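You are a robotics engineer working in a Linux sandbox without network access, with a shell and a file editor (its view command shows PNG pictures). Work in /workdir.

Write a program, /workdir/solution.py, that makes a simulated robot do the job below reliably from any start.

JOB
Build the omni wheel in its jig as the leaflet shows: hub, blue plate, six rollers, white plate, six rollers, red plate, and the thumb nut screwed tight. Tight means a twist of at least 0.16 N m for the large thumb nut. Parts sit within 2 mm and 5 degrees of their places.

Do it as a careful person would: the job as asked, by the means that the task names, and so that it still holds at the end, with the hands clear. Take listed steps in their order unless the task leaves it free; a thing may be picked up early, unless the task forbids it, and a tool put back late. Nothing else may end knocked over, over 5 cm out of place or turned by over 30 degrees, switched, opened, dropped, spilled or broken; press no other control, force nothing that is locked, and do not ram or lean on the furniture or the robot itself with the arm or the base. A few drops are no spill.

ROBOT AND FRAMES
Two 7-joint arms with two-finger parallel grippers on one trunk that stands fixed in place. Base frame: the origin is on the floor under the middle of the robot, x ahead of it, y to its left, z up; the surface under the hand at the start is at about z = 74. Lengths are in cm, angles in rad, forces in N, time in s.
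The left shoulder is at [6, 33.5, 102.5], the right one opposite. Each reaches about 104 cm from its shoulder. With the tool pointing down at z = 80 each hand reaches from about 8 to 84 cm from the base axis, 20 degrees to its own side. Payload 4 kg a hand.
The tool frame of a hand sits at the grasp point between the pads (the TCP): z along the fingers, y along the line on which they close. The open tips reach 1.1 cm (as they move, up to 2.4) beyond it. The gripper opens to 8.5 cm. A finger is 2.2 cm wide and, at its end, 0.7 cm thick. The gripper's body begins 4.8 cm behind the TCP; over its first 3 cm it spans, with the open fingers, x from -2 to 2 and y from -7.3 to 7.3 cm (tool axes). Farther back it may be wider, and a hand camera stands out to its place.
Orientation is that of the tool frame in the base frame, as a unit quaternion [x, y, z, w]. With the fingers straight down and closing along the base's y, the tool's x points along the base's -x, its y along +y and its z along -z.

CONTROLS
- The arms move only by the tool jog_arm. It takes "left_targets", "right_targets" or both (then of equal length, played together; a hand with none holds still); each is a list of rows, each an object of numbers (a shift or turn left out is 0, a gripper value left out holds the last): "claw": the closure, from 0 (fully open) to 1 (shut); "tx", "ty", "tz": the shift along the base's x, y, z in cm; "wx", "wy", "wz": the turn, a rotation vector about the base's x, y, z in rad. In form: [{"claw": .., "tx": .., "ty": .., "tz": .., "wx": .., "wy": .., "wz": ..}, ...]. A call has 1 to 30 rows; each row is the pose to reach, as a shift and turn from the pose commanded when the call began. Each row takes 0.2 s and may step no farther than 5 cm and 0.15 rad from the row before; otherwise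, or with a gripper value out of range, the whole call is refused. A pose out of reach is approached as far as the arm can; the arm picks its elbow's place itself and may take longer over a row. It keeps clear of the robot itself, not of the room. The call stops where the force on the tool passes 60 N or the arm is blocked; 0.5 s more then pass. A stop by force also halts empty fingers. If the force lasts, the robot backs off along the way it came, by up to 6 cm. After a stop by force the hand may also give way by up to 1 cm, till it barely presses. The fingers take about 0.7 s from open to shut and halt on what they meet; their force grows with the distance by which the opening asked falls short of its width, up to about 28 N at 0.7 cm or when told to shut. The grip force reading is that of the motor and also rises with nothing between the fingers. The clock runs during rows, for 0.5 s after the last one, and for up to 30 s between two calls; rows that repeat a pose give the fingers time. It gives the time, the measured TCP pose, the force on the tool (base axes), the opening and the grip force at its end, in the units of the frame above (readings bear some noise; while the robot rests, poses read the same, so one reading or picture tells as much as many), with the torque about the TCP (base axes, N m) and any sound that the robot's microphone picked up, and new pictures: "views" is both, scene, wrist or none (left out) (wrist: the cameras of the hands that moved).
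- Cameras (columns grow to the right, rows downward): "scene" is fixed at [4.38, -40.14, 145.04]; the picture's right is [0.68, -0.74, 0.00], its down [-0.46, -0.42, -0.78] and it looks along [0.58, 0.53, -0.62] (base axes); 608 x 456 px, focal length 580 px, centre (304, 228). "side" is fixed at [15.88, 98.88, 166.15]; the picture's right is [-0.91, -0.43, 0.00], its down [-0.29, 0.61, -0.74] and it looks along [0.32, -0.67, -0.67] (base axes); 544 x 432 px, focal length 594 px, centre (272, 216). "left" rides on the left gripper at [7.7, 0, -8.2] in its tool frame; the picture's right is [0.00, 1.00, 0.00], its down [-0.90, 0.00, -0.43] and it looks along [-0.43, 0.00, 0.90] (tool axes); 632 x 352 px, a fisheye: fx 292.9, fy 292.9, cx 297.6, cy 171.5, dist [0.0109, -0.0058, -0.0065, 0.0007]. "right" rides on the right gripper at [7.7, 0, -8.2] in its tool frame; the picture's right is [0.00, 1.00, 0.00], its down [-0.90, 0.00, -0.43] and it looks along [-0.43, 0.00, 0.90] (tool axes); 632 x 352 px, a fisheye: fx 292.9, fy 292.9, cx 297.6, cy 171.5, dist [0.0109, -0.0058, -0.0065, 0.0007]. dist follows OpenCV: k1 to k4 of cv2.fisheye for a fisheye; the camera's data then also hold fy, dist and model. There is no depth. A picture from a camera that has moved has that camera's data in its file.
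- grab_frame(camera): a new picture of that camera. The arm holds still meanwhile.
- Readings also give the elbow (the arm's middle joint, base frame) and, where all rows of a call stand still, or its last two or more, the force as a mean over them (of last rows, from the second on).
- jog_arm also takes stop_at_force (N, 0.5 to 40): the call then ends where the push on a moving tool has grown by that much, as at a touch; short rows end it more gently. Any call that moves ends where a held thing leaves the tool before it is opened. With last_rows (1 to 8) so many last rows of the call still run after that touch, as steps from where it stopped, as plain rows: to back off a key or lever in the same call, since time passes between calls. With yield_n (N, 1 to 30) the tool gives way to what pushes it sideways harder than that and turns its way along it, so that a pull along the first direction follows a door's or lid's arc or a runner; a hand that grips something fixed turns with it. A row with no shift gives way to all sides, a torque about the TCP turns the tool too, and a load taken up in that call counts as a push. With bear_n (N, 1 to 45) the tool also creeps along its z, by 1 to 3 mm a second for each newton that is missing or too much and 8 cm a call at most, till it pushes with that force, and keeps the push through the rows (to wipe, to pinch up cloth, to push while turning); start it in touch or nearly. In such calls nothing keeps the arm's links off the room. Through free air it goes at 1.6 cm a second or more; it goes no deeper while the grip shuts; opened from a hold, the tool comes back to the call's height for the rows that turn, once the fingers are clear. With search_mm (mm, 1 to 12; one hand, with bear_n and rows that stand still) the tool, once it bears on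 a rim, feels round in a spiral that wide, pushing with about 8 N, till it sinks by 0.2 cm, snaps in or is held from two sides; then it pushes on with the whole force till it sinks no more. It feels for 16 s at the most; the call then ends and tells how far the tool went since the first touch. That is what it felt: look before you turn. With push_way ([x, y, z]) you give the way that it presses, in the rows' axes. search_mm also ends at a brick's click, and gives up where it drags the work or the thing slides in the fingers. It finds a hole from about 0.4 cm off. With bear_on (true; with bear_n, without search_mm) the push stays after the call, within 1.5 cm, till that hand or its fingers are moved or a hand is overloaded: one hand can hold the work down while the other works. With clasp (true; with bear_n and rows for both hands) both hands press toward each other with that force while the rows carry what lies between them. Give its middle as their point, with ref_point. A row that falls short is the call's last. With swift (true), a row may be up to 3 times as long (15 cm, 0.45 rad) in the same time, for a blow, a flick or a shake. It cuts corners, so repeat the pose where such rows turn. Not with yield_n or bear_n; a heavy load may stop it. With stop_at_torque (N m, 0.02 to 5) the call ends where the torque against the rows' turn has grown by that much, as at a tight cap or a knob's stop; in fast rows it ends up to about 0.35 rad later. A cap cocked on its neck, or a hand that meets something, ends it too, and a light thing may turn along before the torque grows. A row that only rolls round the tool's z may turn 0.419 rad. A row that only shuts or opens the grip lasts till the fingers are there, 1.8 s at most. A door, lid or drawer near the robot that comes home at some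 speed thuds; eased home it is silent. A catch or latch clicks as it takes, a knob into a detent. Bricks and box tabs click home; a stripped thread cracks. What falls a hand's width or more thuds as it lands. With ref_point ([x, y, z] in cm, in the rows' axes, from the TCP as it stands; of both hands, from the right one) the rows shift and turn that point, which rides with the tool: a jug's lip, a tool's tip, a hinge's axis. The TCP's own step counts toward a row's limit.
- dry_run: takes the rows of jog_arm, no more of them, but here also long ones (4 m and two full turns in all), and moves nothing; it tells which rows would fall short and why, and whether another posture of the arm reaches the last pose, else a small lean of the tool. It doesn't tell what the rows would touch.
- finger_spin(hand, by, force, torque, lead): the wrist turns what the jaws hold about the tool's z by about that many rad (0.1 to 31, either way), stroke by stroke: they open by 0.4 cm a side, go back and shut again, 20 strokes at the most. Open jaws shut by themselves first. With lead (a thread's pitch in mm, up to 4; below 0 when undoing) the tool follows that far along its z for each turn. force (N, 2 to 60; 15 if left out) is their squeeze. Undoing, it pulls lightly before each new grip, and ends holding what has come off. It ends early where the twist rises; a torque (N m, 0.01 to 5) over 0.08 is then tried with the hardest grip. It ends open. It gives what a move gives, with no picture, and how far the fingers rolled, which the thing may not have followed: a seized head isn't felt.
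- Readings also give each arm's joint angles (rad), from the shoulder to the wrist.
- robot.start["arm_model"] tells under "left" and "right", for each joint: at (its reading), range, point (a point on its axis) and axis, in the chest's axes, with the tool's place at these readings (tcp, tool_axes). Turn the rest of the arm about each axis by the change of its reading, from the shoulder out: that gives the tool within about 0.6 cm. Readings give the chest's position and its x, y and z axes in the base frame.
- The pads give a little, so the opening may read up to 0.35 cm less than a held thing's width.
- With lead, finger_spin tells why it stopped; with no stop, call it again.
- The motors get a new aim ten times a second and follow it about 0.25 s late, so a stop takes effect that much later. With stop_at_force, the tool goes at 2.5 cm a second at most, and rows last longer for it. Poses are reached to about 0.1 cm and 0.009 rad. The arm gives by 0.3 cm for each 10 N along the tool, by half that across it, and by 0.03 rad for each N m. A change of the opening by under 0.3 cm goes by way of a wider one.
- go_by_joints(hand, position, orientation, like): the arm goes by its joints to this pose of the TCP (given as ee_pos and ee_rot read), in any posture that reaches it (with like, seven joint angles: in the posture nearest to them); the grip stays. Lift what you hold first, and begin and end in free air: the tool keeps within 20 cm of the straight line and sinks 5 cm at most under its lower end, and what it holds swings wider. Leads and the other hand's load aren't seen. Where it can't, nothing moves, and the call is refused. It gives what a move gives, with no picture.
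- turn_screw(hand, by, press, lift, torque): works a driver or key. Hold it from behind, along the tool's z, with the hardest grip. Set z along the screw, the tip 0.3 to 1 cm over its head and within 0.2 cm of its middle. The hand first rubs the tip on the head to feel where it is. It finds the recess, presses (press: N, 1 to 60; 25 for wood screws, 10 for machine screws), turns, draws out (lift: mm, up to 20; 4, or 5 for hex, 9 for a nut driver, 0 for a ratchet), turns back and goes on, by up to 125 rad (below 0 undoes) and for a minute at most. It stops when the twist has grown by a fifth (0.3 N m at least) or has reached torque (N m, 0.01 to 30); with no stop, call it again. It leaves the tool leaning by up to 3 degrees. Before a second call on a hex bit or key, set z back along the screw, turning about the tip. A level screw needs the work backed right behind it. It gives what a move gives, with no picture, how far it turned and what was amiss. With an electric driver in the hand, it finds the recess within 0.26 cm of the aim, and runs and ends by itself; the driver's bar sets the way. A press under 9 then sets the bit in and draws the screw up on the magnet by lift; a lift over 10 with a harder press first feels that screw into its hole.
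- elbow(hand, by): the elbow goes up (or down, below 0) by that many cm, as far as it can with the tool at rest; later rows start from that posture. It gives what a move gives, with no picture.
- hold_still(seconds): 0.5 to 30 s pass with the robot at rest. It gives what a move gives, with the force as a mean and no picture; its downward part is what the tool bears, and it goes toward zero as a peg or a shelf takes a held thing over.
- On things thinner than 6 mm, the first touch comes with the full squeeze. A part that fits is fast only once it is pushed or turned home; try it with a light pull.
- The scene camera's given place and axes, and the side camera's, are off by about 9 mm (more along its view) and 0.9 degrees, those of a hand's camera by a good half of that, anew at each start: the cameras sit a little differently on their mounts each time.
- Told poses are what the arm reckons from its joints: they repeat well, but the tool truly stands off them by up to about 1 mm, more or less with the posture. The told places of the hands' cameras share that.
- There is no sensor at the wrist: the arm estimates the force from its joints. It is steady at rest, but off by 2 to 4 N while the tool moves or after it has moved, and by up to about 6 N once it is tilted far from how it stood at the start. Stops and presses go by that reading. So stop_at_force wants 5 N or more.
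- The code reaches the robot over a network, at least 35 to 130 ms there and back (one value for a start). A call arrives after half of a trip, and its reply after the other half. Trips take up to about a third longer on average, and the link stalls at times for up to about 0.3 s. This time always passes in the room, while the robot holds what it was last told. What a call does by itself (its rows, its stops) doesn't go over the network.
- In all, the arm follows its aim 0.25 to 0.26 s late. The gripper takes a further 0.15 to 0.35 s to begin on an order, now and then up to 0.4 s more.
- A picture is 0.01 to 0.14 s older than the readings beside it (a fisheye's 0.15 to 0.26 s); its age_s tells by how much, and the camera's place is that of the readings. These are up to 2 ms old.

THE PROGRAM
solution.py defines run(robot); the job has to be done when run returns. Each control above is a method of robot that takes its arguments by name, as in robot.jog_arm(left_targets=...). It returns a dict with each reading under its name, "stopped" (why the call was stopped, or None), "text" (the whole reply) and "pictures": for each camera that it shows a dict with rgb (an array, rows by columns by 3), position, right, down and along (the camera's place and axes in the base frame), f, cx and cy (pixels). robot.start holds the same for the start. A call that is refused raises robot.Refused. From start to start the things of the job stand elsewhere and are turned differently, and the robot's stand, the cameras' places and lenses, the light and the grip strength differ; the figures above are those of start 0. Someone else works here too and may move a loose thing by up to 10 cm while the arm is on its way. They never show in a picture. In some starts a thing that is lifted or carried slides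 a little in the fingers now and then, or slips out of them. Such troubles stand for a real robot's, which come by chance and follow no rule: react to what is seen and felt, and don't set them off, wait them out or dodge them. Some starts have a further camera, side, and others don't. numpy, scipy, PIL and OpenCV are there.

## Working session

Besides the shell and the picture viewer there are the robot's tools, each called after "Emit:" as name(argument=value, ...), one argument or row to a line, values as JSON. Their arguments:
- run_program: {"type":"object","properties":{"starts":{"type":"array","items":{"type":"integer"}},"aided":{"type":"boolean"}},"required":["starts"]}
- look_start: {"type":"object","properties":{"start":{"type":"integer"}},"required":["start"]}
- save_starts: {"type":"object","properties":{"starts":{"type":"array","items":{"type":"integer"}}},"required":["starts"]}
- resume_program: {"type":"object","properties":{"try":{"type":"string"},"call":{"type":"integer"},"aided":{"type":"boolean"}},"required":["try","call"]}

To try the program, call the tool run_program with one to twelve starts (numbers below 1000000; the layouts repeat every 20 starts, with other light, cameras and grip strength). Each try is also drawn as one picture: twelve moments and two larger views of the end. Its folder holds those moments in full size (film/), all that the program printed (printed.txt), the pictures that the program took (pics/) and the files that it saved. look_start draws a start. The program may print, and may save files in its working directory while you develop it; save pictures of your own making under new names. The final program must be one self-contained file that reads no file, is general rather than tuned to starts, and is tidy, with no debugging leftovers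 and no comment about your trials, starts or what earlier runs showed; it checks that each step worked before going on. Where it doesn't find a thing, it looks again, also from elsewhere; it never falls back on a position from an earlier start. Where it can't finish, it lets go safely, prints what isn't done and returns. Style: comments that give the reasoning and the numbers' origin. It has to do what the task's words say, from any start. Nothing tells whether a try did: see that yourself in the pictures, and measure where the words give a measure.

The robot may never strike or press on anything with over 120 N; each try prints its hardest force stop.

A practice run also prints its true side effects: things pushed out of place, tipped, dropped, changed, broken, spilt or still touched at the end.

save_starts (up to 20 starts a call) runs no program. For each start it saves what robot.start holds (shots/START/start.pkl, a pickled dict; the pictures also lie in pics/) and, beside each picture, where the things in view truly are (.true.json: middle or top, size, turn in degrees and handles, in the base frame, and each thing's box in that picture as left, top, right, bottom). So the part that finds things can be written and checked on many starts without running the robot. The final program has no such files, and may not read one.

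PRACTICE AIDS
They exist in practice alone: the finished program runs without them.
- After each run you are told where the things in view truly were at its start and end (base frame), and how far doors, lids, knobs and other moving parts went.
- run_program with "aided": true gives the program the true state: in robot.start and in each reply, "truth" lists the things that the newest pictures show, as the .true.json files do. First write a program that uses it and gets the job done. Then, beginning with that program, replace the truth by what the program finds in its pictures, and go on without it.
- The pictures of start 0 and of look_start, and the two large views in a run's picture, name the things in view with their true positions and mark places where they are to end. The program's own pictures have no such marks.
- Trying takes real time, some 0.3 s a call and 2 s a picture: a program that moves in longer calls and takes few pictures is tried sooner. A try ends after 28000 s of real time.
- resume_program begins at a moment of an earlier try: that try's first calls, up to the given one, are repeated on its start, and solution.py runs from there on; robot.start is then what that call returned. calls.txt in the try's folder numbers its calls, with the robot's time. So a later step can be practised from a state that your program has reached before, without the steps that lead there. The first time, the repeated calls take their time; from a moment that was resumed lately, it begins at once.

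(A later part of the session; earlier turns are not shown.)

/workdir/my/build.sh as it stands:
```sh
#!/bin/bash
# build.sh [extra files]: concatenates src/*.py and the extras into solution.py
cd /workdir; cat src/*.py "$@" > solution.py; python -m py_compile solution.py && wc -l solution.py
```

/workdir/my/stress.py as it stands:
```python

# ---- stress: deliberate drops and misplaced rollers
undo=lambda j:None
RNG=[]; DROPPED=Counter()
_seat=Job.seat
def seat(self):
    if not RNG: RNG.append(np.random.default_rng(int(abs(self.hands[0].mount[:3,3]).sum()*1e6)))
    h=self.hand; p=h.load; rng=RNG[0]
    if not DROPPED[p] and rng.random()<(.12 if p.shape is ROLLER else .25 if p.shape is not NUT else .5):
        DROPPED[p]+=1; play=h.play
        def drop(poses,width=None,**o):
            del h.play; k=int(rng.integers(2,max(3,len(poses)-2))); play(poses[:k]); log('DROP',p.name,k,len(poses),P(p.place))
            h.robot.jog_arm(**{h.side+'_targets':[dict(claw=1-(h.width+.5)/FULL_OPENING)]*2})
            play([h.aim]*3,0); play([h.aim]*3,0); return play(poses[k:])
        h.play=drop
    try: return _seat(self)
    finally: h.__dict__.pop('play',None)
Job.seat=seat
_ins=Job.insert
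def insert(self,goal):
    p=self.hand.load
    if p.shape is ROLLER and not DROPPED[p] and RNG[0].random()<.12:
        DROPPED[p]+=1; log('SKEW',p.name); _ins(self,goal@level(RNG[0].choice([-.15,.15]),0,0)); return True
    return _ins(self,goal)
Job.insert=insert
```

Emit:
run_program(
  starts=[83,81,97,85,63,64,70,71,72,73],
  aided=true,
)

```text
start 83: the program ran to its end; ended at 1150 s after 486 calls; force stops 0; side effects: none; picture: runs/017_start83/film.png
truly, at the start (base frame, cm): hex hub middle [45.5, -2.2, 77.2], turned -88.0 degrees; lower plate middle [54.5, 8.4, 76.5], turned -90.0 degrees; roller middle [55.5, -35.8, 76.2], turned -156.0 degrees; roller middle [51.3, -37.7, 76.2], turned -156.0 degrees; roller middle [47.1, -39.5, 76.2], turned -156.0 degrees; roller middle [42.9, -41.4, 76.2], turned -156.0 degrees; roller middle [53.1, -30.3, 76.2], turned -156.0 degrees; roller middle [48.8, -32.2, 76.2], turned -156.0 degrees; middle plate middle [54.5, 22.0, 77.2], turned -90.0 degrees; roller middle [44.6, -34.1, 76.2], turned -156.0 degrees; roller middle [40.4, -35.9, 76.2], turned -156.0 degrees; roller middle [50.6, -24.8, 76.2], turned -156.0 degrees; roller middle [46.4, -26.7, 76.2], turned -156.0 degrees; roller middle [42.2, -28.6, 76.2], turned -156.0 degrees; roller middle [38.0, -30.4, 76.2], turned -156.0 degrees; upper plate middle [67.5, 8.3, 76.4], turned -90.0 degrees
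truly, at the end (base frame, cm): hex hub middle [54.5, -10.0, 77.7], turned 150.0 degrees; lower plate middle [54.6, -10.0, 76.3], turned -90.0 degrees; roller middle [50.2, -12.6, 76.5], turned 30.0 degrees; roller middle [54.6, -15.1, 76.5], turned 90.0 degrees; roller middle [50.1, -7.4, 76.5], turned -30.0 degrees; roller middle [59.1, -12.6, 76.5], turned -30.0 degrees; roller middle [59.0, -7.4, 76.5], turned 31.0 degrees; roller middle [54.5, -4.8, 76.5], turned -90.0 degrees; middle plate middle [54.6, -10.0, 78.0], turned -90.0 degrees; roller middle [57.1, -5.5, 78.9], turned -120.0 degrees; roller middle [52.0, -14.4, 78.9], turned 60.0 degrees; roller middle [59.7, -10.0, 78.9], turned 0.0 degrees; roller middle [49.4, -10.0, 78.9], turned 0.0 degrees; roller middle [57.2, -14.5, 78.9], turned 120.0 degrees; roller middle [52.0, -5.6, 78.9], turned 120.0 degrees; upper plate middle [54.5, -10.0, 79.6], turned -90.0 degrees

start 81: the program ran to its end; ended at 1185 s after 507 calls; force stops 0; side effects: none; picture: runs/017_start81/film.png
truly, at the start (base frame, cm): hex hub middle [57.5, -0.3, 77.6], turned -144.0 degrees; lower plate middle [53.0, 12.6, 76.5], turned -91.0 degrees; roller middle [68.8, -31.5, 76.2], turned -170.0 degrees; roller middle [64.3, -32.3, 76.2], turned -170.0 degrees; roller middle [59.8, -33.1, 76.2], turned -170.0 degrees; roller middle [55.2, -33.9, 76.2], turned -170.0 degrees; roller middle [67.7, -25.6, 76.2], turned -170.0 degrees; roller middle [63.2, -26.4, 76.2], turned -170.0 degrees; middle plate middle [53.2, 26.2, 77.2], turned -91.0 degrees; roller middle [58.7, -27.2, 76.2], turned -170.0 degrees; roller middle [54.2, -28.0, 76.2], turned -170.0 degrees; roller middle [66.7, -19.7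, 76.2], turned -170.0 degrees; roller middle [62.2, -20.5, 76.2], turned -170.0 degrees; roller middle [57.6, -21.3, 76.2], turned -170.0 degrees; roller middle [53.1, -22.1, 76.2], turned -170.0 degrees; upper plate middle [66.0, 12.5, 76.4], turned -91.0 degrees
truly, at the end (base frame, cm): hex hub middle [54.5, -5.0, 77.7], turned -150.0 degrees; lower plate middle [54.5, -5.0, 76.3], turned -90.0 degrees; roller middle [54.5, 0.2, 76.5], turned 89.0 degrees; roller middle [59.0, -2.4, 76.5], turned 30.0 degrees; roller middle [50.0, -7.5, 76.5], turned -150.0 degrees; roller middle [54.5, -10.2, 76.5], turned -90.0 degrees; roller middle [58.9, -7.6, 76.5], turned 150.0 degrees; roller middle [50.1, -2.4, 76.5], turned 150.0 degrees; middle plate middle [54.5, -5.0, 78.0], turned -90.0 degrees; roller middle [57.1, -0.6, 78.9], turned -121.0 degrees; roller middle [49.3, -5.0, 78.9], turned 180.0 degrees; roller middle [59.7, -5.0, 78.9], turned 180.0 degrees; roller middle [51.9, -9.4, 78.9], turned 60.0 degrees; roller middle [51.9, -0.5, 78.9], turned 120.0 degrees; roller middle [57.1, -9.5, 78.9], turned -60.0 degrees; upper plate middle [54.5, -5.0, 79.6], turned -90.0 degrees

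start 97: the program ran to its end; ended at 906 s after 391 calls; force stops 0; side effects: none; picture: runs/017_start97/film.png
truly, at the start (base frame, cm): hex hub middle [49.8, -1.5, 77.2], turned 100.0 degrees; lower plate middle [57.6, 21.9, 76.5], turned -88.0 degrees; roller middle [62.9, -33.6, 76.2], turned 144.0 degrees; roller middle [59.2, -30.9, 76.2], turned 144.0 degrees; roller middle [55.4, -28.2, 76.2], turned 144.0 degrees; roller middle [51.7, -25.5, 76.2], turned 144.0 degrees; roller middle [66.4, -28.8, 76.2], turned 144.0 degrees; roller middle [62.7, -26.0, 76.2], turned 144.0 degrees; middle plate middle [57.1, 35.5, 77.2], turned -88.0 degrees; roller middle [59.0, -23.3, 76.2], turned 144.0 degrees; roller middle [55.3, -20.6, 76.2], turned 144.0 degrees; roller middle [69.9, -23.9, 76.2], turned 144.0 degrees; roller middle [66.2, -21.2, 76.2], turned 144.0 degrees; roller middle [62.5, -18.5, 76.2], turned 144.0 degrees; roller middle [58.8, -15.8, 76.2], turned 144.0 degrees; upper plate middle [70.6, 22.4, 76.4], turned -88.0 degrees
truly, at the end (base frame, cm): hex hub middle [59.5, 0.0, 77.7], turned 91.0 degrees; lower plate middle [59.5, 0.0, 76.3], turned -90.0 degrees; roller middle [64.0, -2.5, 76.5], turned 150.0 degrees; roller middle [64.0, 2.6, 76.5], turned 30.0 degrees; roller middle [55.1, 2.6, 76.5], turned 150.0 degrees; roller middle [55.1, -2.6, 76.5], turned -150.0 degrees; roller middle [59.5, 5.2, 76.5], turned 90.0 degrees; roller middle [59.6, -5.1, 76.5], turned -90.0 degrees; middle plate middle [59.5, 0.0, 78.0], turned -90.0 degrees; roller middle [54.4, 0.0, 78.9], turned -180.0 degrees; roller middle [64.7, 0.0, 78.9], turned 0.0 degrees; roller middle [62.1, -4.4, 78.9], turned 120.0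 degrees; roller middle [62.1, 4.5, 78.9], turned 60.0 degrees; roller middle [57.0, 4.5, 78.9], turned 121.0 degrees; roller middle [57.0, -4.4, 78.9], turned -119.0 degrees; upper plate middle [59.5, 0.0, 79.6], turned -90.0 degrees

start 85: the program ran to its end; ended at 1097 s after 472 calls; force stops 0; side effects: none; picture: runs/017_start85/film.png
truly, at the start (base frame, cm): hex hub middle [70.0, 8.6, 77.2], turned 63.0 degrees; lower plate middle [49.8, 29.4, 76.5], turned -92.0 degrees; roller middle [61.2, -18.0, 76.2], turned -168.0 degrees; roller middle [56.7, -19.0, 76.2], turned -168.0 degrees; roller middle [52.2, -19.9, 76.2], turned -168.0 degrees; roller middle [47.7, -20.9, 76.2], turned -168.0 degrees; roller middle [59.9, -12.1, 76.2], turned -168.0 degrees; roller middle [55.4, -13.1, 76.2], turned -168.0 degrees; middle plate middle [50.1, 43.0, 77.2], turned -92.0 degrees; roller middle [50.9, -14.1, 76.2], turned -168.0 degrees; roller middle [46.4, -15.1, 76.2], turned -168.0 degrees; roller middle [58.6, -6.3, 76.2], turned -168.0 degrees; roller middle [54.1, -7.2, 76.2], turned -168.0 degrees; roller middle [49.6, -8.2, 76.2], turned -168.0 degrees; roller middle [45.1, -9.2, 76.2], turned -168.0 degrees; upper plate middle [62.8, 29.0, 76.4], turned -92.0 degrees
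truly, at the end (base frame, cm): hex hub middle [59.5, 10.0, 77.7], turned 30.0 degrees; lower plate middle [59.5, 10.0, 76.3], turned -90.0 degrees; roller middle [55.0, 7.4, 76.5], turned -150.0 degrees; roller middle [59.5, 4.8, 76.5], turned -90.0 degrees; roller middle [64.0, 12.5, 76.5], turned -150.0 degrees; roller middle [59.5, 15.1, 76.5], turned -90.0 degrees; roller middle [64.0, 7.4, 76.5], turned 150.0 degrees; roller middle [55.1, 12.6, 76.5], turned 150.0 degrees; middle plate middle [59.5, 10.0, 78.0], turned -150.0 degrees; roller middle [54.4, 10.0, 78.9], turned -180.0 degrees; roller middle [57.0, 5.5, 78.9], turned -121.0 degrees; roller middle [62.1, 5.5, 78.9], turned 120.0 degrees; roller middle [57.0, 14.4, 78.9], turned 120.0 degrees; roller middle [62.1, 14.4, 78.9], turned -120.0 degrees; roller middle [64.7, 10.0, 78.9], turned 179.0 degrees; upper plate middle [59.5, 10.0, 79.6], turned -90.0 degrees

start 63: the program ran to its end; ended at 882 s after 375 calls; force stops 0; side effects: none; picture: runs/017_start63/film.png
truly, at the start (base frame, cm): hex hub middle [45.5, -2.2, 77.2], turned -88.0 degrees; lower plate middle [54.5, 8.4, 76.5], turned -90.0 degrees; roller middle [55.5, -35.8, 76.2], turned -156.0 degrees; roller middle [51.3, -37.7, 76.2], turned -156.0 degrees; roller middle [47.1, -39.5, 76.2], turned -156.0 degrees; roller middle [42.9, -41.4, 76.2], turned -156.0 degrees; roller middle [53.1, -30.3, 76.2], turned -156.0 degrees; roller middle [48.8, -32.2, 76.2], turned -156.0 degrees; middle plate middle [54.5, 22.0, 77.2], turned -90.0 degrees; roller middle [44.6, -34.1, 76.2], turned -156.0 degrees; roller middle [40.4, -35.9, 76.2], turned -156.0 degrees; roller middle [50.6, -24.8, 76.2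], turned -156.0 degrees; roller middle [46.4, -26.7, 76.2], turned -156.0 degrees; roller middle [42.2, -28.6, 76.2], turned -156.0 degrees; roller middle [38.0, -30.4, 76.2], turned -156.0 degrees; upper plate middle [67.5, 8.3, 76.4], turned -90.0 degrees
truly, at the end (base frame, cm): hex hub middle [54.5, -10.0, 77.7], turned -89.0 degrees; lower plate middle [54.5, -10.0, 76.3], turned -90.0 degrees; roller middle [50.1, -12.6, 76.5], turned 31.0 degrees; roller middle [58.9, -7.4, 76.5], turned -150.0 degrees; roller middle [54.5, -4.9, 76.5], turned 91.0 degrees; roller middle [54.5, -15.1, 76.5], turned -90.0 degrees; roller middle [59.0, -12.6, 76.5], turned 150.0 degrees; roller middle [50.0, -7.5, 76.5], turned -29.0 degrees; middle plate middle [54.5, -10.0, 78.0], turned -90.0 degrees; roller middle [57.0, -5.6, 78.9], turned -119.0 degrees; roller middle [52.0, -14.5, 78.9], turned -119.0 degrees; roller middle [59.7, -10.0, 78.9], turned -180.0 degrees; roller middle [49.4, -10.1, 78.9], turned -180.0 degrees; roller middle [57.1, -14.5, 78.9], turned 120.0 degrees; roller middle [51.9, -5.6, 78.9], turned 120.0 degrees; upper plate middle [54.5, -10.0, 79.6], turned -90.0 degrees

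start 64: the program ran to its end; ended at 945 s after 437 calls; force stops 0; side effects: none; picture: runs/017_start64/film.png
truly, at the start (base frame, cm): hex hub middle [32.3, 16.4, 77.2], turned 34.0 degrees; lower plate middle [52.8, 17.7, 76.5], turned -90.0 degrees; roller middle [63.9, -26.3, 76.2], turned -171.0 degrees; roller middle [59.4, -27.1, 76.2], turned -171.0 degrees; roller middle [54.9, -27.8, 76.2], turned -171.0 degrees; roller middle [50.3, -28.6, 76.2], turned -171.0 degrees; roller middle [63.0, -20.4, 76.2], turned -171.0 degrees; roller middle [58.4, -21.2, 76.2], turned -171.0 degrees; middle plate middle [52.8, 31.3, 77.2], turned -90.0 degrees; roller middle [53.9, -21.9, 76.2], turned -171.0 degrees; roller middle [49.4, -22.6, 76.2], turned -171.0 degrees; roller middle [62.0, -14.5, 76.2], turned -171.0 degrees; roller middle [57.5, -15.2, 76.2], turned -171.0 degrees; roller middle [52.9, -16.0, 76.2], turned -171.0 degrees; roller middle [48.4, -16.7, 76.2], turned -171.0 degrees; upper plate middle [65.8, 17.7, 76.4], turned -90.0 degrees
truly, at the end (base frame, cm): hex hub middle [54.5, 0.0, 77.7], turned 30.0 degrees; lower plate middle [54.5, 0.0, 76.3], turned -90.0 degrees; roller middle [59.0, 2.6, 76.5], turned -150.0 degrees; roller middle [59.0, -2.6, 76.5], turned -30.0 degrees; roller middle [50.1, 2.6, 76.5], turned 150.0 degrees; roller middle [54.5, 5.2, 76.5], turned -90.0 degrees; roller middle [50.1, -2.6, 76.5], turned -151.0 degrees; roller middle [54.5, -5.1, 76.5], turned 90.0 degrees; middle plate middle [54.5, 0.0, 78.0], turned -90.0 degrees; roller middle [57.1, 4.5, 78.9], turned -120.0 degrees; roller middle [52.0, -4.4, 78.9], turned 60.0 degrees; roller middle [59.7, 0.0, 78.9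], turned 180.0 degrees; roller middle [49.4, 0.0, 78.9], turned -180.0 degrees; roller middle [52.0, 4.5, 78.9], turned 120.0 degrees; roller middle [57.1, -4.4, 78.9], turned 121.0 degrees; upper plate middle [54.5, 0.0, 79.6], turned -90.0 degrees

start 70: the program ran to its end; ended at 1073 s after 485 calls; force stops 0; side effects: none; picture: runs/017_start70/film.png
truly, at the start (base frame, cm): hex hub middle [53.2, 4.3, 75.9], turned 15.0 degrees; lower plate middle [48.3, 12.0, 76.5], turned -58.0 degrees; roller middle [62.6, -31.3, 76.2], turned -165.0 degrees; roller middle [58.2, -32.5, 76.2], turned -165.0 degrees; roller middle [53.7, -33.7, 76.2], turned -165.0 degrees; roller middle [49.3, -35.0, 76.2], turned -165.0 degrees; roller middle [61.0, -25.5, 76.2], turned -165.0 degrees; roller middle [56.6, -26.7, 76.2], turned -165.0 degrees; middle plate middle [42.8, 24.3, 77.2], turned -66.0 degrees; roller middle [52.2, -28.0, 76.2], turned -165.0 degrees; roller middle [47.7, -29.2, 76.2], turned -165.0 degrees; roller middle [59.4, -19.7, 76.2], turned -165.0 degrees; roller middle [55.0, -20.9, 76.2], turned -165.0 degrees; roller middle [50.6, -22.2, 76.2], turned -165.0 degrees; roller middle [46.1, -23.4, 76.2], turned -165.0 degrees; upper plate middle [60.2, 17.3, 76.4], turned -66.0 degrees
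truly, at the end (base frame, cm): hex hub middle [54.5, -5.0, 77.7], turned 31.0 degrees; lower plate middle [54.5, -5.0, 76.3], turned -90.0 degrees; roller middle [50.1, -7.6, 76.5], turned -150.0 degrees; roller middle [59.0, -7.6, 76.5], turned -30.0 degrees; roller middle [59.0, -2.4, 76.5], turned -150.0 degrees; roller middle [54.5, 0.1, 76.5], turned -90.0 degrees; roller middle [54.5, -10.2, 76.5], turned 90.0 degrees; roller middle [50.0, -2.4, 76.5], turned -29.0 degrees; middle plate middle [54.5, -5.0, 78.0], turned -90.0 degrees; roller middle [57.1, -0.5, 78.9], turned -120.0 degrees; roller middle [52.0, -9.5, 78.9], turned -120.0 degrees; roller middle [51.9, -0.6, 78.9], turned 120.0 degrees; roller middle [59.7, -5.0, 78.9], turned 0.0 degrees; roller middle [49.4, -5.0, 78.9], turned -180.0 degrees; roller middle [57.1, -9.5, 78.9], turned 120.0 degrees; upper plate middle [54.5, -5.0, 79.6], turned -30.0 degrees

start 71: the program ran to its end; ended at 1050 s after 450 calls; force stops 0; side effects: none; picture: runs/017_start71/film.png
truly, at the start (base frame, cm): hex hub middle [75.8, -3.5, 77.2], turned 90.0 degrees; lower plate middle [54.2, 17.6, 76.5], turned -105.0 degrees; roller middle [66.4, -35.8, 76.2], turned 166.0 degrees; roller middle [61.9, -34.7, 76.2], turned 166.0 degrees; roller middle [57.4, -33.6, 76.2], turned 166.0 degrees; roller middle [53.0, -32.5, 76.2], turned 166.0 degrees; roller middle [67.8, -30.0, 76.2], turned 166.0 degrees; roller middle [63.3, -28.9, 76.2], turned 166.0 degrees; middle plate middle [57.6, 30.7, 77.2], turned -105.0 degrees; roller middle [58.9, -27.8, 76.2], turned 166.0 degrees; roller middle [54.4, -26.6, 76.2], turned 166.0 degrees; roller middle [69.3, -24.1, 76.2],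 turned 166.0 degrees; roller middle [64.8, -23.0, 76.2], turned 166.0 degrees; roller middle [60.3, -21.9, 76.2], turned 166.0 degrees; roller middle [55.9, -20.8, 76.2], turned 166.0 degrees; upper plate middle [66.8, 14.3, 76.4], turned -105.0 degrees
truly, at the end (base frame, cm): hex hub middle [64.5, -5.0, 77.7], turned 90.0 degrees; lower plate middle [64.5, -5.0, 76.3], turned -89.0 degrees; roller middle [69.0, -2.4, 76.5], turned -150.0 degrees; roller middle [60.1, -7.6, 76.5], turned 30.0 degrees; roller middle [69.0, -7.5, 76.5], turned -29.0 degrees; roller middle [64.5, 0.2, 76.5], turned -89.0 degrees; roller middle [60.1, -2.5, 76.5], turned -30.0 degrees; roller middle [64.6, -10.2, 76.5], turned -90.0 degrees; middle plate middle [64.5, -5.0, 78.0], turned -90.0 degrees; roller middle [69.7, -5.0, 78.9], turned -180.0 degrees; roller middle [59.4, -5.0, 78.9], turned -180.0 degrees; roller middle [62.0, -9.5, 78.9], turned 60.0 degrees; roller middle [67.1, -0.5, 78.9], turned -120.0 degrees; roller middle [62.0, -0.6, 78.9], turned 120.0 degrees; roller middle [67.2, -9.5, 78.9], turned -60.0 degrees; upper plate middle [64.5, -5.0, 79.6], turned -90.0 degrees

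start 72: the program ran to its end; ended at 1084 s after 448 calls; force stops 0; side effects: none; picture: runs/017_start72/film.png
truly, at the start (base frame, cm): hex hub middle [74.0, -8.5, 77.2], turned -89.0 degrees; lower plate middle [52.0, 16.7, 76.5], turned -100.0 degrees; roller middle [69.3, -37.2, 76.2], turned 157.0 degrees; roller middle [65.0, -35.4, 76.2], turned 157.0 degrees; roller middle [60.8, -33.6, 76.2], turned 157.0 degrees; roller middle [56.6, -31.7, 76.2], turned 157.0 degrees; roller middle [71.6, -31.6, 76.2], turned 157.0 degrees; roller middle [67.4, -29.8, 76.2], turned 157.0 degrees; middle plate middle [54.4, 30.1, 77.2], turned -100.0 degrees; roller middle [63.2, -28.0, 76.2], turned 157.0 degrees; roller middle [58.9, -26.2, 76.2], turned 157.0 degrees; roller middle [74.0, -26.1, 76.2], turned 157.0 degrees; roller middle [69.7, -24.3, 76.2], turned 157.0 degrees; roller middle [65.5, -22.5, 76.2], turned 157.0 degrees; roller middle [61.3, -20.7, 76.2], turned 157.0 degrees; upper plate middle [64.8, 14.5, 76.4], turned -100.0 degrees
truly, at the end (base frame, cm): hex hub middle [59.5, -5.0, 77.7], turned -89.0 degrees; lower plate middle [59.5, -5.0, 76.3], turned -90.0 degrees; roller middle [63.9, -2.4, 76.5], turned 30.0 degrees; roller middle [55.1, -7.6, 76.5], turned -150.0 degrees; roller middle [64.0, -7.5, 76.5], turned 150.0 degrees; roller middle [55.1, -2.5, 76.5], turned -30.0 degrees; roller middle [59.5, 0.1, 76.5], turned -90.0 degrees; roller middle [59.6, -10.1, 76.5], turned 90.0 degrees; middle plate middle [59.5, -5.0, 78.0], turned -90.0 degrees; roller middle [64.6, -5.0, 78.9], turned -180.0 degrees; roller middle [54.4, -5.0, 78.9], turned 0.0 degrees; roller middle [62.1, -9.4, 78.9],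 turned 120.0 degrees; roller middle [62.1, -0.5, 78.9], turned -119.0 degrees; roller middle [57.0, -0.6, 78.9], turned 121.0 degrees; roller middle [57.0, -9.5, 78.9], turned -121.0 degrees; upper plate middle [59.5, -5.0, 79.6], turned -90.0 degrees

start 73: the program ran to its end; ended at 886 s after 365 calls; force stops 0; side effects: none; picture: runs/017_start73/film.png
truly, at the start (base frame, cm): hex hub middle [59.8, 5.9, 77.6], turned -173.0 degrees; lower plate middle [57.2, 21.9, 76.5], turned -88.0 degrees; roller middle [63.7, -28.2, 76.2], turned 160.0 degrees; roller middle [59.4, -26.6, 76.2], turned 160.0 degrees; roller middle [55.1, -25.0, 76.2], turned 160.0 degrees; roller middle [50.8, -23.4, 76.2], turned 160.0 degrees; roller middle [65.8, -22.5, 76.2], turned 160.0 degrees; roller middle [61.5, -20.9, 76.2], turned 160.0 degrees; middle plate middle [56.8, 35.5, 77.2], turned -88.0 degrees; roller middle [57.2, -19.3, 76.2], turned 160.0 degrees; roller middle [52.8, -17.8, 76.2], turned 160.0 degrees; roller middle [67.9, -16.9, 76.2], turned 160.0 degrees; roller middle [63.5, -15.3, 76.2], turned 160.0 degrees; roller middle [59.2, -13.7, 76.2], turned 160.0 degrees; roller middle [54.9, -12.1, 76.2], turned 160.0 degrees; upper plate middle [70.2, 22.3, 76.4], turned -88.0 degrees
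truly, at the end (base frame, cm): hex hub middle [59.5, 0.0, 77.7], turned -150.0 degrees; lower plate middle [59.5, 0.0, 76.3], turned -91.0 degrees; roller middle [64.1, 2.6, 76.5], turned 29.0 degrees; roller middle [55.0, -2.5, 76.5], turned 29.0 degrees; roller middle [55.1, 2.7, 76.5], turned -31.0 degrees; roller middle [64.0, -2.6, 76.5], turned -31.0 degrees; roller middle [59.6, 5.2, 76.5], turned -91.0 degrees; roller middle [59.4, -5.1, 76.5], turned -91.0 degrees; middle plate middle [59.5, 0.0, 78.0], turned -91.0 degrees; roller middle [54.4, 0.1, 78.9], turned 179.0 degrees; roller middle [64.7, 0.0, 78.9], turned 179.0 degrees; roller middle [62.1, -4.5, 78.9], turned 119.0 degrees; roller middle [57.0, 4.5, 78.9], turned -61.0 degrees; roller middle [62.2, 4.5, 78.9], turned -121.0 degrees; roller middle [56.9, -4.4, 78.9], turned -121.0 degrees; upper plate middle [59.5, 0.0, 79.6], turned -90.0 degrees
```

```bash
cd /workdir/my; cat > sm.sh <<'E'
python st.py $1 | sed 's/roller /r/g; s/DROP:rol | [0-9]*!r[0-9]*: slip | [0-9]*/D/g; s/spot:rol//g; s/it is not where it was/notthere/g; s/no hand can get at it/nohand/g; s/the grip missed/missed/g; s/the left too/srch/g; s/ | / /g' | cut -c1-900
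E
sh sm.sh 017
```

```text
63: 25held:hub0.53 32>hub:srch 56>blu:srch 66D+0.84 90D+0.96 148D+0.80 228D+0.84 256D+0.99 283D+0.96 OK
64: 26held:hub0.54 32>hub:the right to 73D+0.86 86D+0.97 115D+0.99 141D+0.87 188D+0.90 253D+0.97 312D+0.91 OK
70: 46>hub:the right to 82D+0.89 113D+0.96 170D+0.95 189!r5: missed 195+0.84 219D+0.95 267>whi:srch 269>whi:srch 279D+0.83 315D+0.82 328D+0.97 359D+0.83 438>red:srch OK
71: 17spot:thu-0.48 68>blu:srch 99D+0.98 126D+0.92 155D+0.96 202D+0.90 287D+0.80 343D+0.97 OK
72: 26held:hub0.50 31>hub:the right to 106D+0.93 136D+0.85 246D+0.76 270!r8: missed 276+0.68 287ins-rol 291ins-rol 298!r8: unseated 304+0.79 OK
73: 25held:hub0.49 32>hub:srch 63D+0.76 93D+0.87 106D+0.87 266ins-rol 301>red:stopped in r OK
81: 75D+0.94 110D+0.97 176D+0.85 210D+0.78 265D+0.74 278ref:rol0.44 278!r8: notthere 285+0.73 331D+0.84 364D+0.82 384!r11: missed 390+0.70 412D+0.94 457>red:srch OK
83: 24>hub:stopped in r 24!hub: slip 30spot:hub+0.75 106D+0.94 134D+0.89 162D+0.80 209D+0.95 249>whi:stopped in r 249!white plate: slip 255spot:whi+0.99 293>whi:srch 398>red:stopped in r 406>red:srch 410!red plate: unseated 416spot:red+0.95 434>red:srch OK
85: 25held:hub0.55 33>hub:srch 64>blu:srch 90D+0.86 121D+0.96 155D+0.98 185!r4: unseated 191+0.87 196D+0.90 224D+0.83 324D+0.63 347+0.81 413>thu:stopped in r 413!thumb nut: slip 419spot:thu+0.92 OK
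97: 71D+0.98 97D+0.83 111D+0.98 137D+0.97 167D+0.92 273D+0.86 OK
base blu 0.38/0.47/0.85; base hub 0.89/0.94/1.00; base red 0.20/0.25/0.44; base rol 0.85/0.96/1.00; base thu 0.90/0.93/0.94; base whi 0.20/0.23/0.37; check blu 0.92/0.95/0.97; check hub 0.67/0.77/0.86; check red 0.91/0.92/0.95; check rol 0.67/0.87/0.99; check thu 0.86/0.92/0.95; check tig 0.73/0.83/0.98; check whi 0.96/0.98/0.99; held blu 0.91/0.96/0.98; held hub 0.49/0.58/0.75; held red 0.92/0.94/0.96; held rol 0.69/0.86/1.00; held thu 0.68/0.74/0.88; held whi 0.77/0.95/0.98; ins blu -0.10/0.40/3.00; ins hub 0.20/1.15/2.40; ins red -0.70/0.40/2.80; ins rol 1.80/8.60/12.60; ins thu -1.80/-1.30/-1.00; ins whi -0.70/0.55/2.80; refine blu 0.97/0.99/0.99; refine hub 0.67/0.80/0.85; refine red 0.95/0.98/0.99; refine rol 0.44/0.82/1.00; refine thu 0.73/0.85/0.98; refine whi 0.99/0.99/1.00
```

```bash
cd /workdir/my; L(){ awk -F'[][]' -v a=$2 -v b=$3 '$2>=a && $2<=b' ../runs/017_start$1/log.txt | grep -v -E 'settle|==|spot ' | cut -c1-200; echo; }; L 83 392 440; L 73 298 306; L 81 272 292; grep 'check roller' ../runs/017_start83/log.txt | tail -6 | cut -c1-120; cd ..; sed 's/(.12 if p.shape is ROLLER else .25 if p.shape is not NUT else .5)/(0 if p.shape is ROLLER else .7)/; s/RNG\[0\].random()<.12/RNG[0].random()<0/' my/stress.py > my/stress3.py; my/build.sh my/dev.py my/stress3.py
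```

```text
[398]    > jog_arm stopped in row 3 (left hand): the held thing left the tool
[399] width 5.47
[401] held 0.95 (-0.4,0.0,-0.3) (0.0,-0.0,-0.1) err(0,-0,1) tt0 base 0.23
[405]    > jog_arm stopped in row 10 (left hand): FORCE
[406]    > jog_arm the left tool went since the first touch: [0.14, 0.26, 0.09]
[407] insert True (-0.9,0.7,1.2) lean0
[410] !! red plate: it does not show in its seat
[416] spot_fallen red plate True 0.95 (55.40,-9.14,81.61) y-58.6 t13.6 err(0,0,1) tt14
[416] check red plate False 0.95 (-3.6,11.4,15.2)mm(-13.6,-0.1,1.4) err(-7,-8,-15) tt14 twist0.3
[420] refine red plate 0.95 (55.41,-9.18,81.62) y-58.6 t13.2 err(0,-0,1) tt14
[420] grip left lean13 roll4.3 hold(-0.00,-0.00,1.17)
[427] width 5.47
[429] held 0.96 (-0.7,0.0,-0.1) (0.6,-0.7,-0.1) err(0,-0,0) tt1 base 0.23
[433]    > jog_arm stopped in row 10 (left hand): FORCE
[434]    > jog_arm the left tool went since the first touch: [-0.02, -0.03, -0.59] stopped in row 3 (left hand): it sank and bears again, or is held from two sides
[435] insert True (-0.9,-0.2,0.8) lean1
[438] check red plate True 0.93 (0.3,0.5,0.5)mm(-0.2,0.0,-0.2) err(-0,-0,0) tt0 twist0.3

[301]    > jog_arm stopped in row 3 (left hand): the held thing left the tool
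[303] width 5.49
[305] held 0.94 (-0.2,-0.0,-0.2) (-0.4,0.4,0.1) err(0,-0,0) tt1 base 0.23

[273] spot_fallen roller 8 True 0.74 (33.70,-17.01,75.13) y113.5 t97.1 err(1,-0,0) tt90
[273] check roller 8 False 0.74 (-119.6,155.9,-37.6)mm(88.6,40.0,-7.0) err(-7,25,24) tt90 twist0.1
[278] refine roller 8 0.44 (33.37,-17.11,74.95) y94.1 t7.4 err(1,-0,3) tt90
[278] !! roller 8: it is not where it was
[285] spot_fallen roller 8 True 0.73 (33.58,-17.03,74.75) y83.9 t58.6 err(-0,-0,-3) tt90
[285] check roller 8 False 0.73 (-119.8,157.2,-41.4)mm(58.6,-2.8,-5.7) err(-7,25,24) tt90 twist0.1
[290] refine roller 8 0.98 (33.56,-16.99,75.15) y83.8 t0.6 err(-0,0,0) tt90
[290] grip left lean0 roll2.5 hold(-0.00,0.00,1.86)
[292] width 2.12

[314] check roller 7 True 0.82 (0.1,-0.2,0.0)mm(-0.0,-0.1,-0.1) err(1,-0,-0) tt90 twist0.4
[326] check roller 8 True 0.90 (0.2,0.1,0.2)mm(0.0,-0.1,0.1) err(-1,-0,-0) tt90 twist0.4
[338] check roller 9 True 0.81 (-0.0,0.0,-0.1)mm(-0.0,-0.2,-0.2) err(1,-1,-0) tt90 twist0.3
[352] check roller 10 True 0.88 (0.3,-0.5,0.1)mm(-0.0,-0.0,0.5) err(1,-0,0) tt90 twist0.3
[370] check roller 11 True 0.76 (-0.1,0.4,-0.1)mm(-0.0,-0.0,0.2) err(0,-0,0) tt90 twist0.4
[386] check roller 12 True 0.72 (-0.0,0.3,-0.1)mm(0.0,-0.1,0.4) err(1,0,0) tt90 twist0.3
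1893 solution.py
```

Emit:
run_program(
  starts=[40,41,45,47,48,49,50,55],
  aided=true,
)

```text
start 40: the program ran to its end; ended at 1011 s after 521 calls; force stops 0; side effects: none; picture: runs/018_start40/film.png
truly, at the start (base frame, cm): hex hub middle [74.9, 35.9, 77.2], turned -11.0 degrees; lower plate middle [44.9, 26.3, 76.5], turned -83.0 degrees; roller middle [64.3, -25.9, 76.2], turned 157.0 degrees; roller middle [60.0, -24.1, 76.2], turned 157.0 degrees; roller middle [55.8, -22.2, 76.2], turned 157.0 degrees; roller middle [51.6, -20.4, 76.2], turned 157.0 degrees; roller middle [66.6, -20.4, 76.2], turned 157.0 degrees; roller middle [62.4, -18.5, 76.2], turned 157.0 degrees; middle plate middle [43.3, 39.8, 77.2], turned -83.0 degrees; roller middle [58.2, -16.7, 76.2], turned 157.0 degrees; roller middle [54.0, -14.9, 76.2], turned 157.0 degrees; roller middle [69.0, -14.9, 76.2], turned 157.0 degrees; roller middle [64.8, -13.0, 76.2], turned 157.0 degrees; roller middle [60.6, -11.2, 76.2], turned 157.0 degrees; roller middle [56.3, -9.4, 76.2], turned 157.0 degrees; upper plate middle [57.8, 27.8, 76.4], turned -83.0 degrees
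truly, at the end (base frame, cm): hex hub middle [54.5, 5.0, 77.7], turned -30.0 degrees; lower plate middle [54.5, 5.0, 76.3], turned -30.0 degrees; roller middle [50.1, 2.5, 76.5], turned -149.0 degrees; roller middle [59.0, 7.6, 76.5], turned -150.0 degrees; roller middle [59.0, 2.4, 76.5], turned 150.0 degrees; roller middle [50.1, 7.6, 76.5], turned 150.0 degrees; roller middle [54.6, 10.2, 76.5], turned -90.0 degrees; roller middle [54.6, -0.1, 76.5], turned -90.0 degrees; middle plate middle [54.5, 5.0, 78.0], turned -90.0 degrees; roller middle [49.4, 5.0, 78.9], turned 0.0 degrees; roller middle [59.7, 5.0, 78.9], turned 180.0 degrees; roller middle [57.1, 0.6, 78.9], turned 120.0 degrees; roller middle [52.0, 9.5, 78.9], turned 120.0 degrees; roller middle [57.2, 9.5, 78.9], turned -120.0 degrees; roller middle [52.0, 0.6, 78.9], turned -120.0 degrees; upper plate middle [54.5, 5.0, 79.6], turned -90.0 degrees

start 41: the program ran to its end; ended at 1058 s after 457 calls; force stops 0; side effects: none; picture: runs/018_start41/film.png
truly, at the start (base frame, cm): hex hub middle [57.5, -0.3, 77.6], turned -144.0 degrees; lower plate middle [53.0, 12.6, 76.5], turned -91.0 degrees; roller middle [68.8, -31.5, 76.2], turned -170.0 degrees; roller middle [64.3, -32.3, 76.2], turned -170.0 degrees; roller middle [59.8, -33.1, 76.2], turned -170.0 degrees; roller middle [55.2, -33.9, 76.2], turned -170.0 degrees; roller middle [67.7, -25.6, 76.2], turned -170.0 degrees; roller middle [63.2, -26.4, 76.2], turned -170.0 degrees; middle plate middle [53.2, 26.2, 77.2], turned -91.0 degrees; roller middle [58.7, -27.2, 76.2], turned -170.0 degrees; roller middle [54.2, -28.0, 76.2], turned -170.0 degrees; roller middle [66.7, -19.7, 76.2], turned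 -170.0 degrees; roller middle [62.2, -20.5, 76.2], turned -170.0 degrees; roller middle [57.6, -21.3, 76.2], turned -170.0 degrees; roller middle [53.1, -22.1, 76.2], turned -170.0 degrees; upper plate middle [66.0, 12.5, 76.4], turned -91.0 degrees
truly, at the end (base frame, cm): hex hub middle [54.5, -5.0, 77.7], turned 30.0 degrees; lower plate middle [54.5, -5.0, 76.3], turned -90.0 degrees; roller middle [59.0, -2.4, 76.5], turned -150.0 degrees; roller middle [50.1, -7.5, 76.5], turned -150.0 degrees; roller middle [54.6, 0.2, 76.5], turned -90.0 degrees; roller middle [54.5, -10.1, 76.5], turned -90.0 degrees; roller middle [59.0, -7.5, 76.5], turned -30.0 degrees; roller middle [50.1, -2.4, 76.5], turned 150.0 degrees; middle plate middle [54.5, -5.0, 78.0], turned 150.0 degrees; roller middle [57.2, -0.5, 78.9], turned -121.0 degrees; roller middle [52.0, -9.4, 78.9], turned 59.0 degrees; roller middle [59.7, -5.0, 78.9], turned -180.0 degrees; roller middle [49.4, -4.9, 78.9], turned 0.0 degrees; roller middle [57.1, -9.4, 78.9], turned 120.0 degrees; roller middle [52.0, -0.5, 78.9], turned -60.0 degrees; upper plate middle [54.5, -5.0, 79.6], turned -90.0 degrees

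start 45: the program ran to its end; ended at 911 s after 422 calls; force stops 0; side effects: none; picture: runs/018_start45/film.png
truly, at the start (base frame, cm): hex hub middle [70.0, 8.6, 77.2], turned 63.0 degrees; lower plate middle [49.8, 29.4, 76.5], turned -92.0 degrees; roller middle [61.2, -18.0, 76.2], turned -168.0 degrees; roller middle [56.7, -19.0, 76.2], turned -168.0 degrees; roller middle [52.2, -19.9, 76.2], turned -168.0 degrees; roller middle [47.7, -20.9, 76.2], turned -168.0 degrees; roller middle [59.9, -12.1, 76.2], turned -168.0 degrees; roller middle [55.4, -13.1, 76.2], turned -168.0 degrees; middle plate middle [50.1, 43.0, 77.2], turned -92.0 degrees; roller middle [50.9, -14.1, 76.2], turned -168.0 degrees; roller middle [46.4, -15.1, 76.2], turned -168.0 degrees; roller middle [58.6, -6.3, 76.2], turned -168.0 degrees; roller middle [54.1, -7.2, 76.2], turned -168.0 degrees; roller middle [49.6, -8.2, 76.2], turned -168.0 degrees; roller middle [45.1, -9.2, 76.2], turned -168.0 degrees; upper plate middle [62.8, 29.0, 76.4], turned -92.0 degrees
truly, at the end (base frame, cm): hex hub middle [59.5, 10.0, 77.7], turned 31.0 degrees; lower plate middle [59.5, 10.0, 76.3], turned -90.0 degrees; roller middle [55.0, 7.4, 76.5], turned 30.0 degrees; roller middle [59.5, 4.8, 76.5], turned -90.0 degrees; roller middle [64.0, 7.4, 76.5], turned 150.0 degrees; roller middle [55.1, 12.5, 76.5], turned -30.0 degrees; roller middle [64.0, 12.6, 76.5], turned -150.0 degrees; roller middle [59.5, 15.1, 76.5], turned -90.0 degrees; middle plate middle [59.5, 10.0, 78.0], turned 150.0 degrees; roller middle [54.4, 10.0, 78.9], turned -180.0 degrees; roller middle [57.0, 5.6, 78.9], turned -120.0 degrees; roller middle [62.1, 5.6, 78.9],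 turned 119.0 degrees; roller middle [56.9, 14.5, 78.9], turned -60.0 degrees; roller middle [62.1, 14.5, 78.9], turned -120.0 degrees; roller middle [64.7, 10.0, 78.9], turned -180.0 degrees; upper plate middle [59.5, 10.0, 79.6], turned -90.0 degrees

start 47: the program ran to its end; ended at 968 s after 463 calls; force stops 0; side effects: none; picture: runs/018_start47/film.png
truly, at the start (base frame, cm): hex hub middle [73.3, 46.8, 77.2], turned -26.0 degrees; lower plate middle [48.7, 25.1, 76.5], turned -73.0 degrees; roller middle [53.9, -23.2, 76.2], turned 156.0 degrees; roller middle [49.7, -21.4, 76.2], turned 156.0 degrees; roller middle [45.5, -19.5, 76.2], turned 156.0 degrees; roller middle [41.3, -17.6, 76.2], turned 156.0 degrees; roller middle [56.3, -17.7, 76.2], turned 156.0 degrees; roller middle [52.1, -15.9, 76.2], turned 156.0 degrees; middle plate middle [44.8, 38.2, 77.2], turned -73.0 degrees; roller middle [47.9, -14.0, 76.2], turned 156.0 degrees; roller middle [43.7, -12.2, 76.2], turned 156.0 degrees; roller middle [58.8, -12.3, 76.2], turned 156.0 degrees; roller middle [54.6, -10.4, 76.2], turned 156.0 degrees; roller middle [50.4, -8.5, 76.2], turned 156.0 degrees; roller middle [46.1, -6.7, 76.2], turned 156.0 degrees; upper plate middle [61.2, 28.9, 76.4], turned -73.0 degrees
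truly, at the end (base frame, cm): hex hub middle [59.5, 5.0, 77.7], turned -89.0 degrees; lower plate middle [59.5, 5.0, 76.3], turned -90.0 degrees; roller middle [64.0, 2.4, 76.5], turned 150.0 degrees; roller middle [55.0, 7.5, 76.5], turned -30.0 degrees; roller middle [55.1, 2.4, 76.5], turned -150.0 degrees; roller middle [64.0, 7.6, 76.5], turned -150.0 degrees; roller middle [59.5, -0.2, 76.5], turned 90.0 degrees; roller middle [59.5, 10.1, 76.5], turned 90.0 degrees; middle plate middle [59.5, 5.0, 78.0], turned -90.0 degrees; roller middle [54.4, 4.9, 78.9], turned -180.0 degrees; roller middle [64.6, 5.0, 78.9], turned 0.0 degrees; roller middle [62.1, 0.5, 78.9], turned 120.0 degrees; roller middle [56.9, 9.4, 78.9], turned 120.0 degrees; roller middle [62.1, 9.5, 78.9], turned 60.0 degrees; roller middle [57.0, 0.5, 78.9], turned -120.0 degrees; upper plate middle [59.5, 5.0, 79.6], turned -150.0 degrees

start 48: the program ran to its end; ended at 875 s after 446 calls; force stops 0; side effects: none; picture: runs/018_start48/film.png
truly, at the start (base frame, cm): hex hub middle [80.9, 24.6, 77.2], turned -71.0 degrees; lower plate middle [41.0, 11.2, 76.5], turned -86.0 degrees; roller middle [66.2, -33.4, 76.2], turned -164.0 degrees; roller middle [61.8, -34.6, 76.2], turned -164.0 degrees; roller middle [57.3, -35.9, 76.2], turned -164.0 degrees; roller middle [52.9, -37.1, 76.2], turned -164.0 degrees; roller middle [64.6, -27.6, 76.2], turned -164.0 degrees; roller middle [60.1, -28.9, 76.2], turned -164.0 degrees; middle plate middle [40.1, 24.7, 77.2], turned -86.0 degrees; roller middle [55.7, -30.1, 76.2], turned -164.0 degrees; roller middle [51.3, -31.3, 76.2], turned -164.0 degrees; roller middle [63.0, -21.8, 76.2], turned -164.0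 degrees; roller middle [58.5, -23.1, 76.2], turned -164.0 degrees; roller middle [54.1, -24.3, 76.2], turned -164.0 degrees; roller middle [49.7, -25.6, 76.2], turned -164.0 degrees; upper plate middle [54.0, 12.0, 76.4], turned -86.0 degrees
truly, at the end (base frame, cm): hex hub middle [54.5, -5.0, 77.7], turned -89.0 degrees; lower plate middle [54.5, -5.0, 76.3], turned -90.0 degrees; roller middle [59.0, -2.5, 76.5], turned -150.0 degrees; roller middle [50.0, -7.6, 76.5], turned -150.0 degrees; roller middle [54.5, 0.2, 76.5], turned -90.0 degrees; roller middle [54.4, -10.2, 76.5], turned 90.0 degrees; roller middle [58.9, -7.6, 76.5], turned 150.0 degrees; roller middle [50.0, -2.4, 76.5], turned -30.0 degrees; middle plate middle [54.5, -5.0, 78.0], turned -90.0 degrees; roller middle [57.1, -0.6, 78.9], turned -120.0 degrees; roller middle [51.9, -9.5, 78.9], turned -121.0 degrees; roller middle [59.6, -5.1, 78.9], turned 179.0 degrees; roller middle [49.3, -5.0, 78.9], turned 180.0 degrees; roller middle [57.0, -9.5, 78.9], turned 120.0 degrees; roller middle [51.9, -0.6, 78.9], turned -60.0 degrees; upper plate middle [54.5, -5.0, 79.6], turned -90.0 degrees

start 49: the program ran to its end; ended at 891 s after 421 calls; force stops 0; side effects: none; picture: runs/018_start49/film.png
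truly, at the start (base frame, cm): hex hub middle [69.9, 7.8, 77.2], turned 58.0 degrees; lower plate middle [52.2, 22.7, 76.5], turned -91.0 degrees; roller middle [63.2, -21.6, 76.2], turned -167.0 degrees; roller middle [58.7, -22.7, 76.2], turned -167.0 degrees; roller middle [54.3, -23.7, 76.2], turned -167.0 degrees; roller middle [49.8, -24.7, 76.2], turned -167.0 degrees; roller middle [61.9, -15.8, 76.2], turned -167.0 degrees; roller middle [57.4, -16.8, 76.2], turned -167.0 degrees; middle plate middle [52.4, 36.3, 77.2], turned -91.0 degrees; roller middle [52.9, -17.8, 76.2], turned -167.0 degrees; roller middle [48.4, -18.9, 76.2], turned -167.0 degrees; roller middle [60.5, -9.9, 76.2], turned -167.0 degrees; roller middle [56.1, -11.0, 76.2], turned -167.0 degrees; roller middle [51.6, -12.0, 76.2], turned -167.0 degrees; roller middle [47.1, -13.0, 76.2], turned -167.0 degrees; upper plate middle [65.2, 22.6, 76.4], turned -91.0 degrees
truly, at the end (base frame, cm): hex hub middle [59.5, 5.0, 77.7], turned 30.0 degrees; lower plate middle [59.5, 5.0, 76.3], turned -90.0 degrees; roller middle [63.9, 7.5, 76.5], turned -150.0 degrees; roller middle [55.0, 2.5, 76.5], turned -151.0 degrees; roller middle [59.5, 10.1, 76.5], turned -90.0 degrees; roller middle [59.4, -0.1, 76.5], turned -90.0 degrees; roller middle [63.9, 2.4, 76.5], turned 150.0 degrees; roller middle [55.0, 7.6, 76.5], turned 150.0 degrees; middle plate middle [59.5, 5.0, 78.0], turned -90.0 degrees; roller middle [62.1, 9.5, 78.9], turned -120.0 degrees; roller middle [64.7, 5.0, 78.9], turned 180.0 degrees; roller middle [54.3, 5.0, 78.9], turned 179.0 degrees; roller middle [56.9, 0.5, 78.9], turned -120.0 degrees; roller middle [62.0, 0.5, 78.9], turned 120.0 degrees; roller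 middle [56.9, 9.4, 78.9], turned 120.0 degrees; upper plate middle [59.5, 5.0, 79.6], turned -90.0 degrees

start 50: the program ran to its end; ended at 973 s after 468 calls; force stops 0; side effects: none; picture: runs/018_start50/film.png
truly, at the start (base frame, cm): hex hub middle [53.2, 4.3, 75.9], turned 15.0 degrees; lower plate middle [48.3, 12.0, 76.5], turned -58.0 degrees; roller middle [62.6, -31.3, 76.2], turned -165.0 degrees; roller middle [58.2, -32.5, 76.2], turned -165.0 degrees; roller middle [53.7, -33.7, 76.2], turned -165.0 degrees; roller middle [49.3, -35.0, 76.2], turned -165.0 degrees; roller middle [61.0, -25.5, 76.2], turned -165.0 degrees; roller middle [56.6, -26.7, 76.2], turned -165.0 degrees; middle plate middle [42.8, 24.3, 77.2], turned -66.0 degrees; roller middle [52.2, -28.0, 76.2], turned -165.0 degrees; roller middle [47.7, -29.2, 76.2], turned -165.0 degrees; roller middle [59.4, -19.7, 76.2], turned -165.0 degrees; roller middle [55.0, -20.9, 76.2], turned -165.0 degrees; roller middle [50.6, -22.2, 76.2], turned -165.0 degrees; roller middle [46.1, -23.4, 76.2], turned -165.0 degrees; upper plate middle [60.2, 17.3, 76.4], turned -66.0 degrees
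truly, at the end (base frame, cm): hex hub middle [54.5, -5.0, 77.7], turned 30.0 degrees; lower plate middle [54.5, -5.0, 76.3], turned -90.0 degrees; roller middle [59.0, -2.4, 76.5], turned -150.0 degrees; roller middle [50.0, -7.6, 76.5], turned -151.0 degrees; roller middle [54.5, 0.1, 76.5], turned -90.0 degrees; roller middle [54.5, -10.1, 76.5], turned -90.0 degrees; roller middle [59.0, -7.6, 76.5], turned 150.0 degrees; roller middle [50.1, -2.4, 76.5], turned 150.0 degrees; middle plate middle [54.5, -5.0, 78.0], turned -90.0 degrees; roller middle [57.1, -0.5, 78.9], turned -120.0 degrees; roller middle [52.0, -9.4, 78.9], turned -120.0 degrees; roller middle [59.7, -5.0, 78.9], turned -180.0 degrees; roller middle [49.4, -4.9, 78.9], turned 0.0 degrees; roller middle [57.1, -9.5, 78.9], turned 120.0 degrees; roller middle [52.0, -0.5, 78.9], turned 120.0 degrees; upper plate middle [54.5, -5.0, 79.6], turned -30.0 degrees

start 55: the program ran to its end; ended at 976 s after 463 calls; force stops 0; side effects: none; picture: runs/018_start55/film.png
truly, at the start (base frame, cm): hex hub middle [40.4, -3.6, 77.2], turned -110.0 degrees; lower plate middle [54.5, 16.2, 76.5], turned -88.0 degrees; roller middle [63.3, -30.0, 76.2], turned -169.0 degrees; roller middle [58.8, -30.8, 76.2], turned -169.0 degrees; roller middle [54.3, -31.7, 76.2], turned -169.0 degrees; roller middle [49.7, -32.6, 76.2], turned -169.0 degrees; roller middle [62.2, -24.1, 76.2], turned -169.0 degrees; roller middle [57.6, -24.9, 76.2], turned -169.0 degrees; middle plate middle [53.9, 29.8, 77.2], turned -88.0 degrees; roller middle [53.1, -25.8, 76.2], turned -169.0 degrees; roller middle [48.6, -26.7, 76.2], turned -169.0 degrees; roller middle [61.0, -18.2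, 76.2], turned -169.0 degrees; roller middle [56.5, -19.1, 76.2], turned -169.0 degrees; roller middle [52.0, -19.9, 76.2], turned -169.0 degrees; roller middle [47.5, -20.8, 76.2], turned -169.0 degrees; upper plate middle [67.5, 16.8, 76.4], turned -88.0 degrees
truly, at the end (base frame, cm): hex hub middle [54.5, 0.0, 77.7], turned -90.0 degrees; lower plate middle [54.5, 0.0, 76.3], turned -90.0 degrees; roller middle [59.0, 2.6, 76.5], turned -150.0 degrees; roller middle [50.1, -2.5, 76.5], turned -150.0 degrees; roller middle [54.6, 5.2, 76.5], turned -90.0 degrees; roller middle [59.0, -2.6, 76.5], turned -30.0 degrees; roller middle [54.6, -5.1, 76.5], turned -90.0 degrees; roller middle [50.1, 2.6, 76.5], turned 150.0 degrees; middle plate middle [54.5, 0.0, 78.0], turned -90.0 degrees; roller middle [57.1, 4.4, 78.9], turned -119.0 degrees; roller middle [52.0, -4.4, 78.9], turned 60.0 degrees; roller middle [59.7, 0.0, 78.9], turned 180.0 degrees; roller middle [49.4, 0.0, 78.9], turned 0.0 degrees; roller middle [52.0, 4.5, 78.9], turned 120.0 degrees; roller middle [57.1, -4.5, 78.9], turned 119.0 degrees; upper plate middle [54.5, 0.0, 79.6], turned -90.0 degrees
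```

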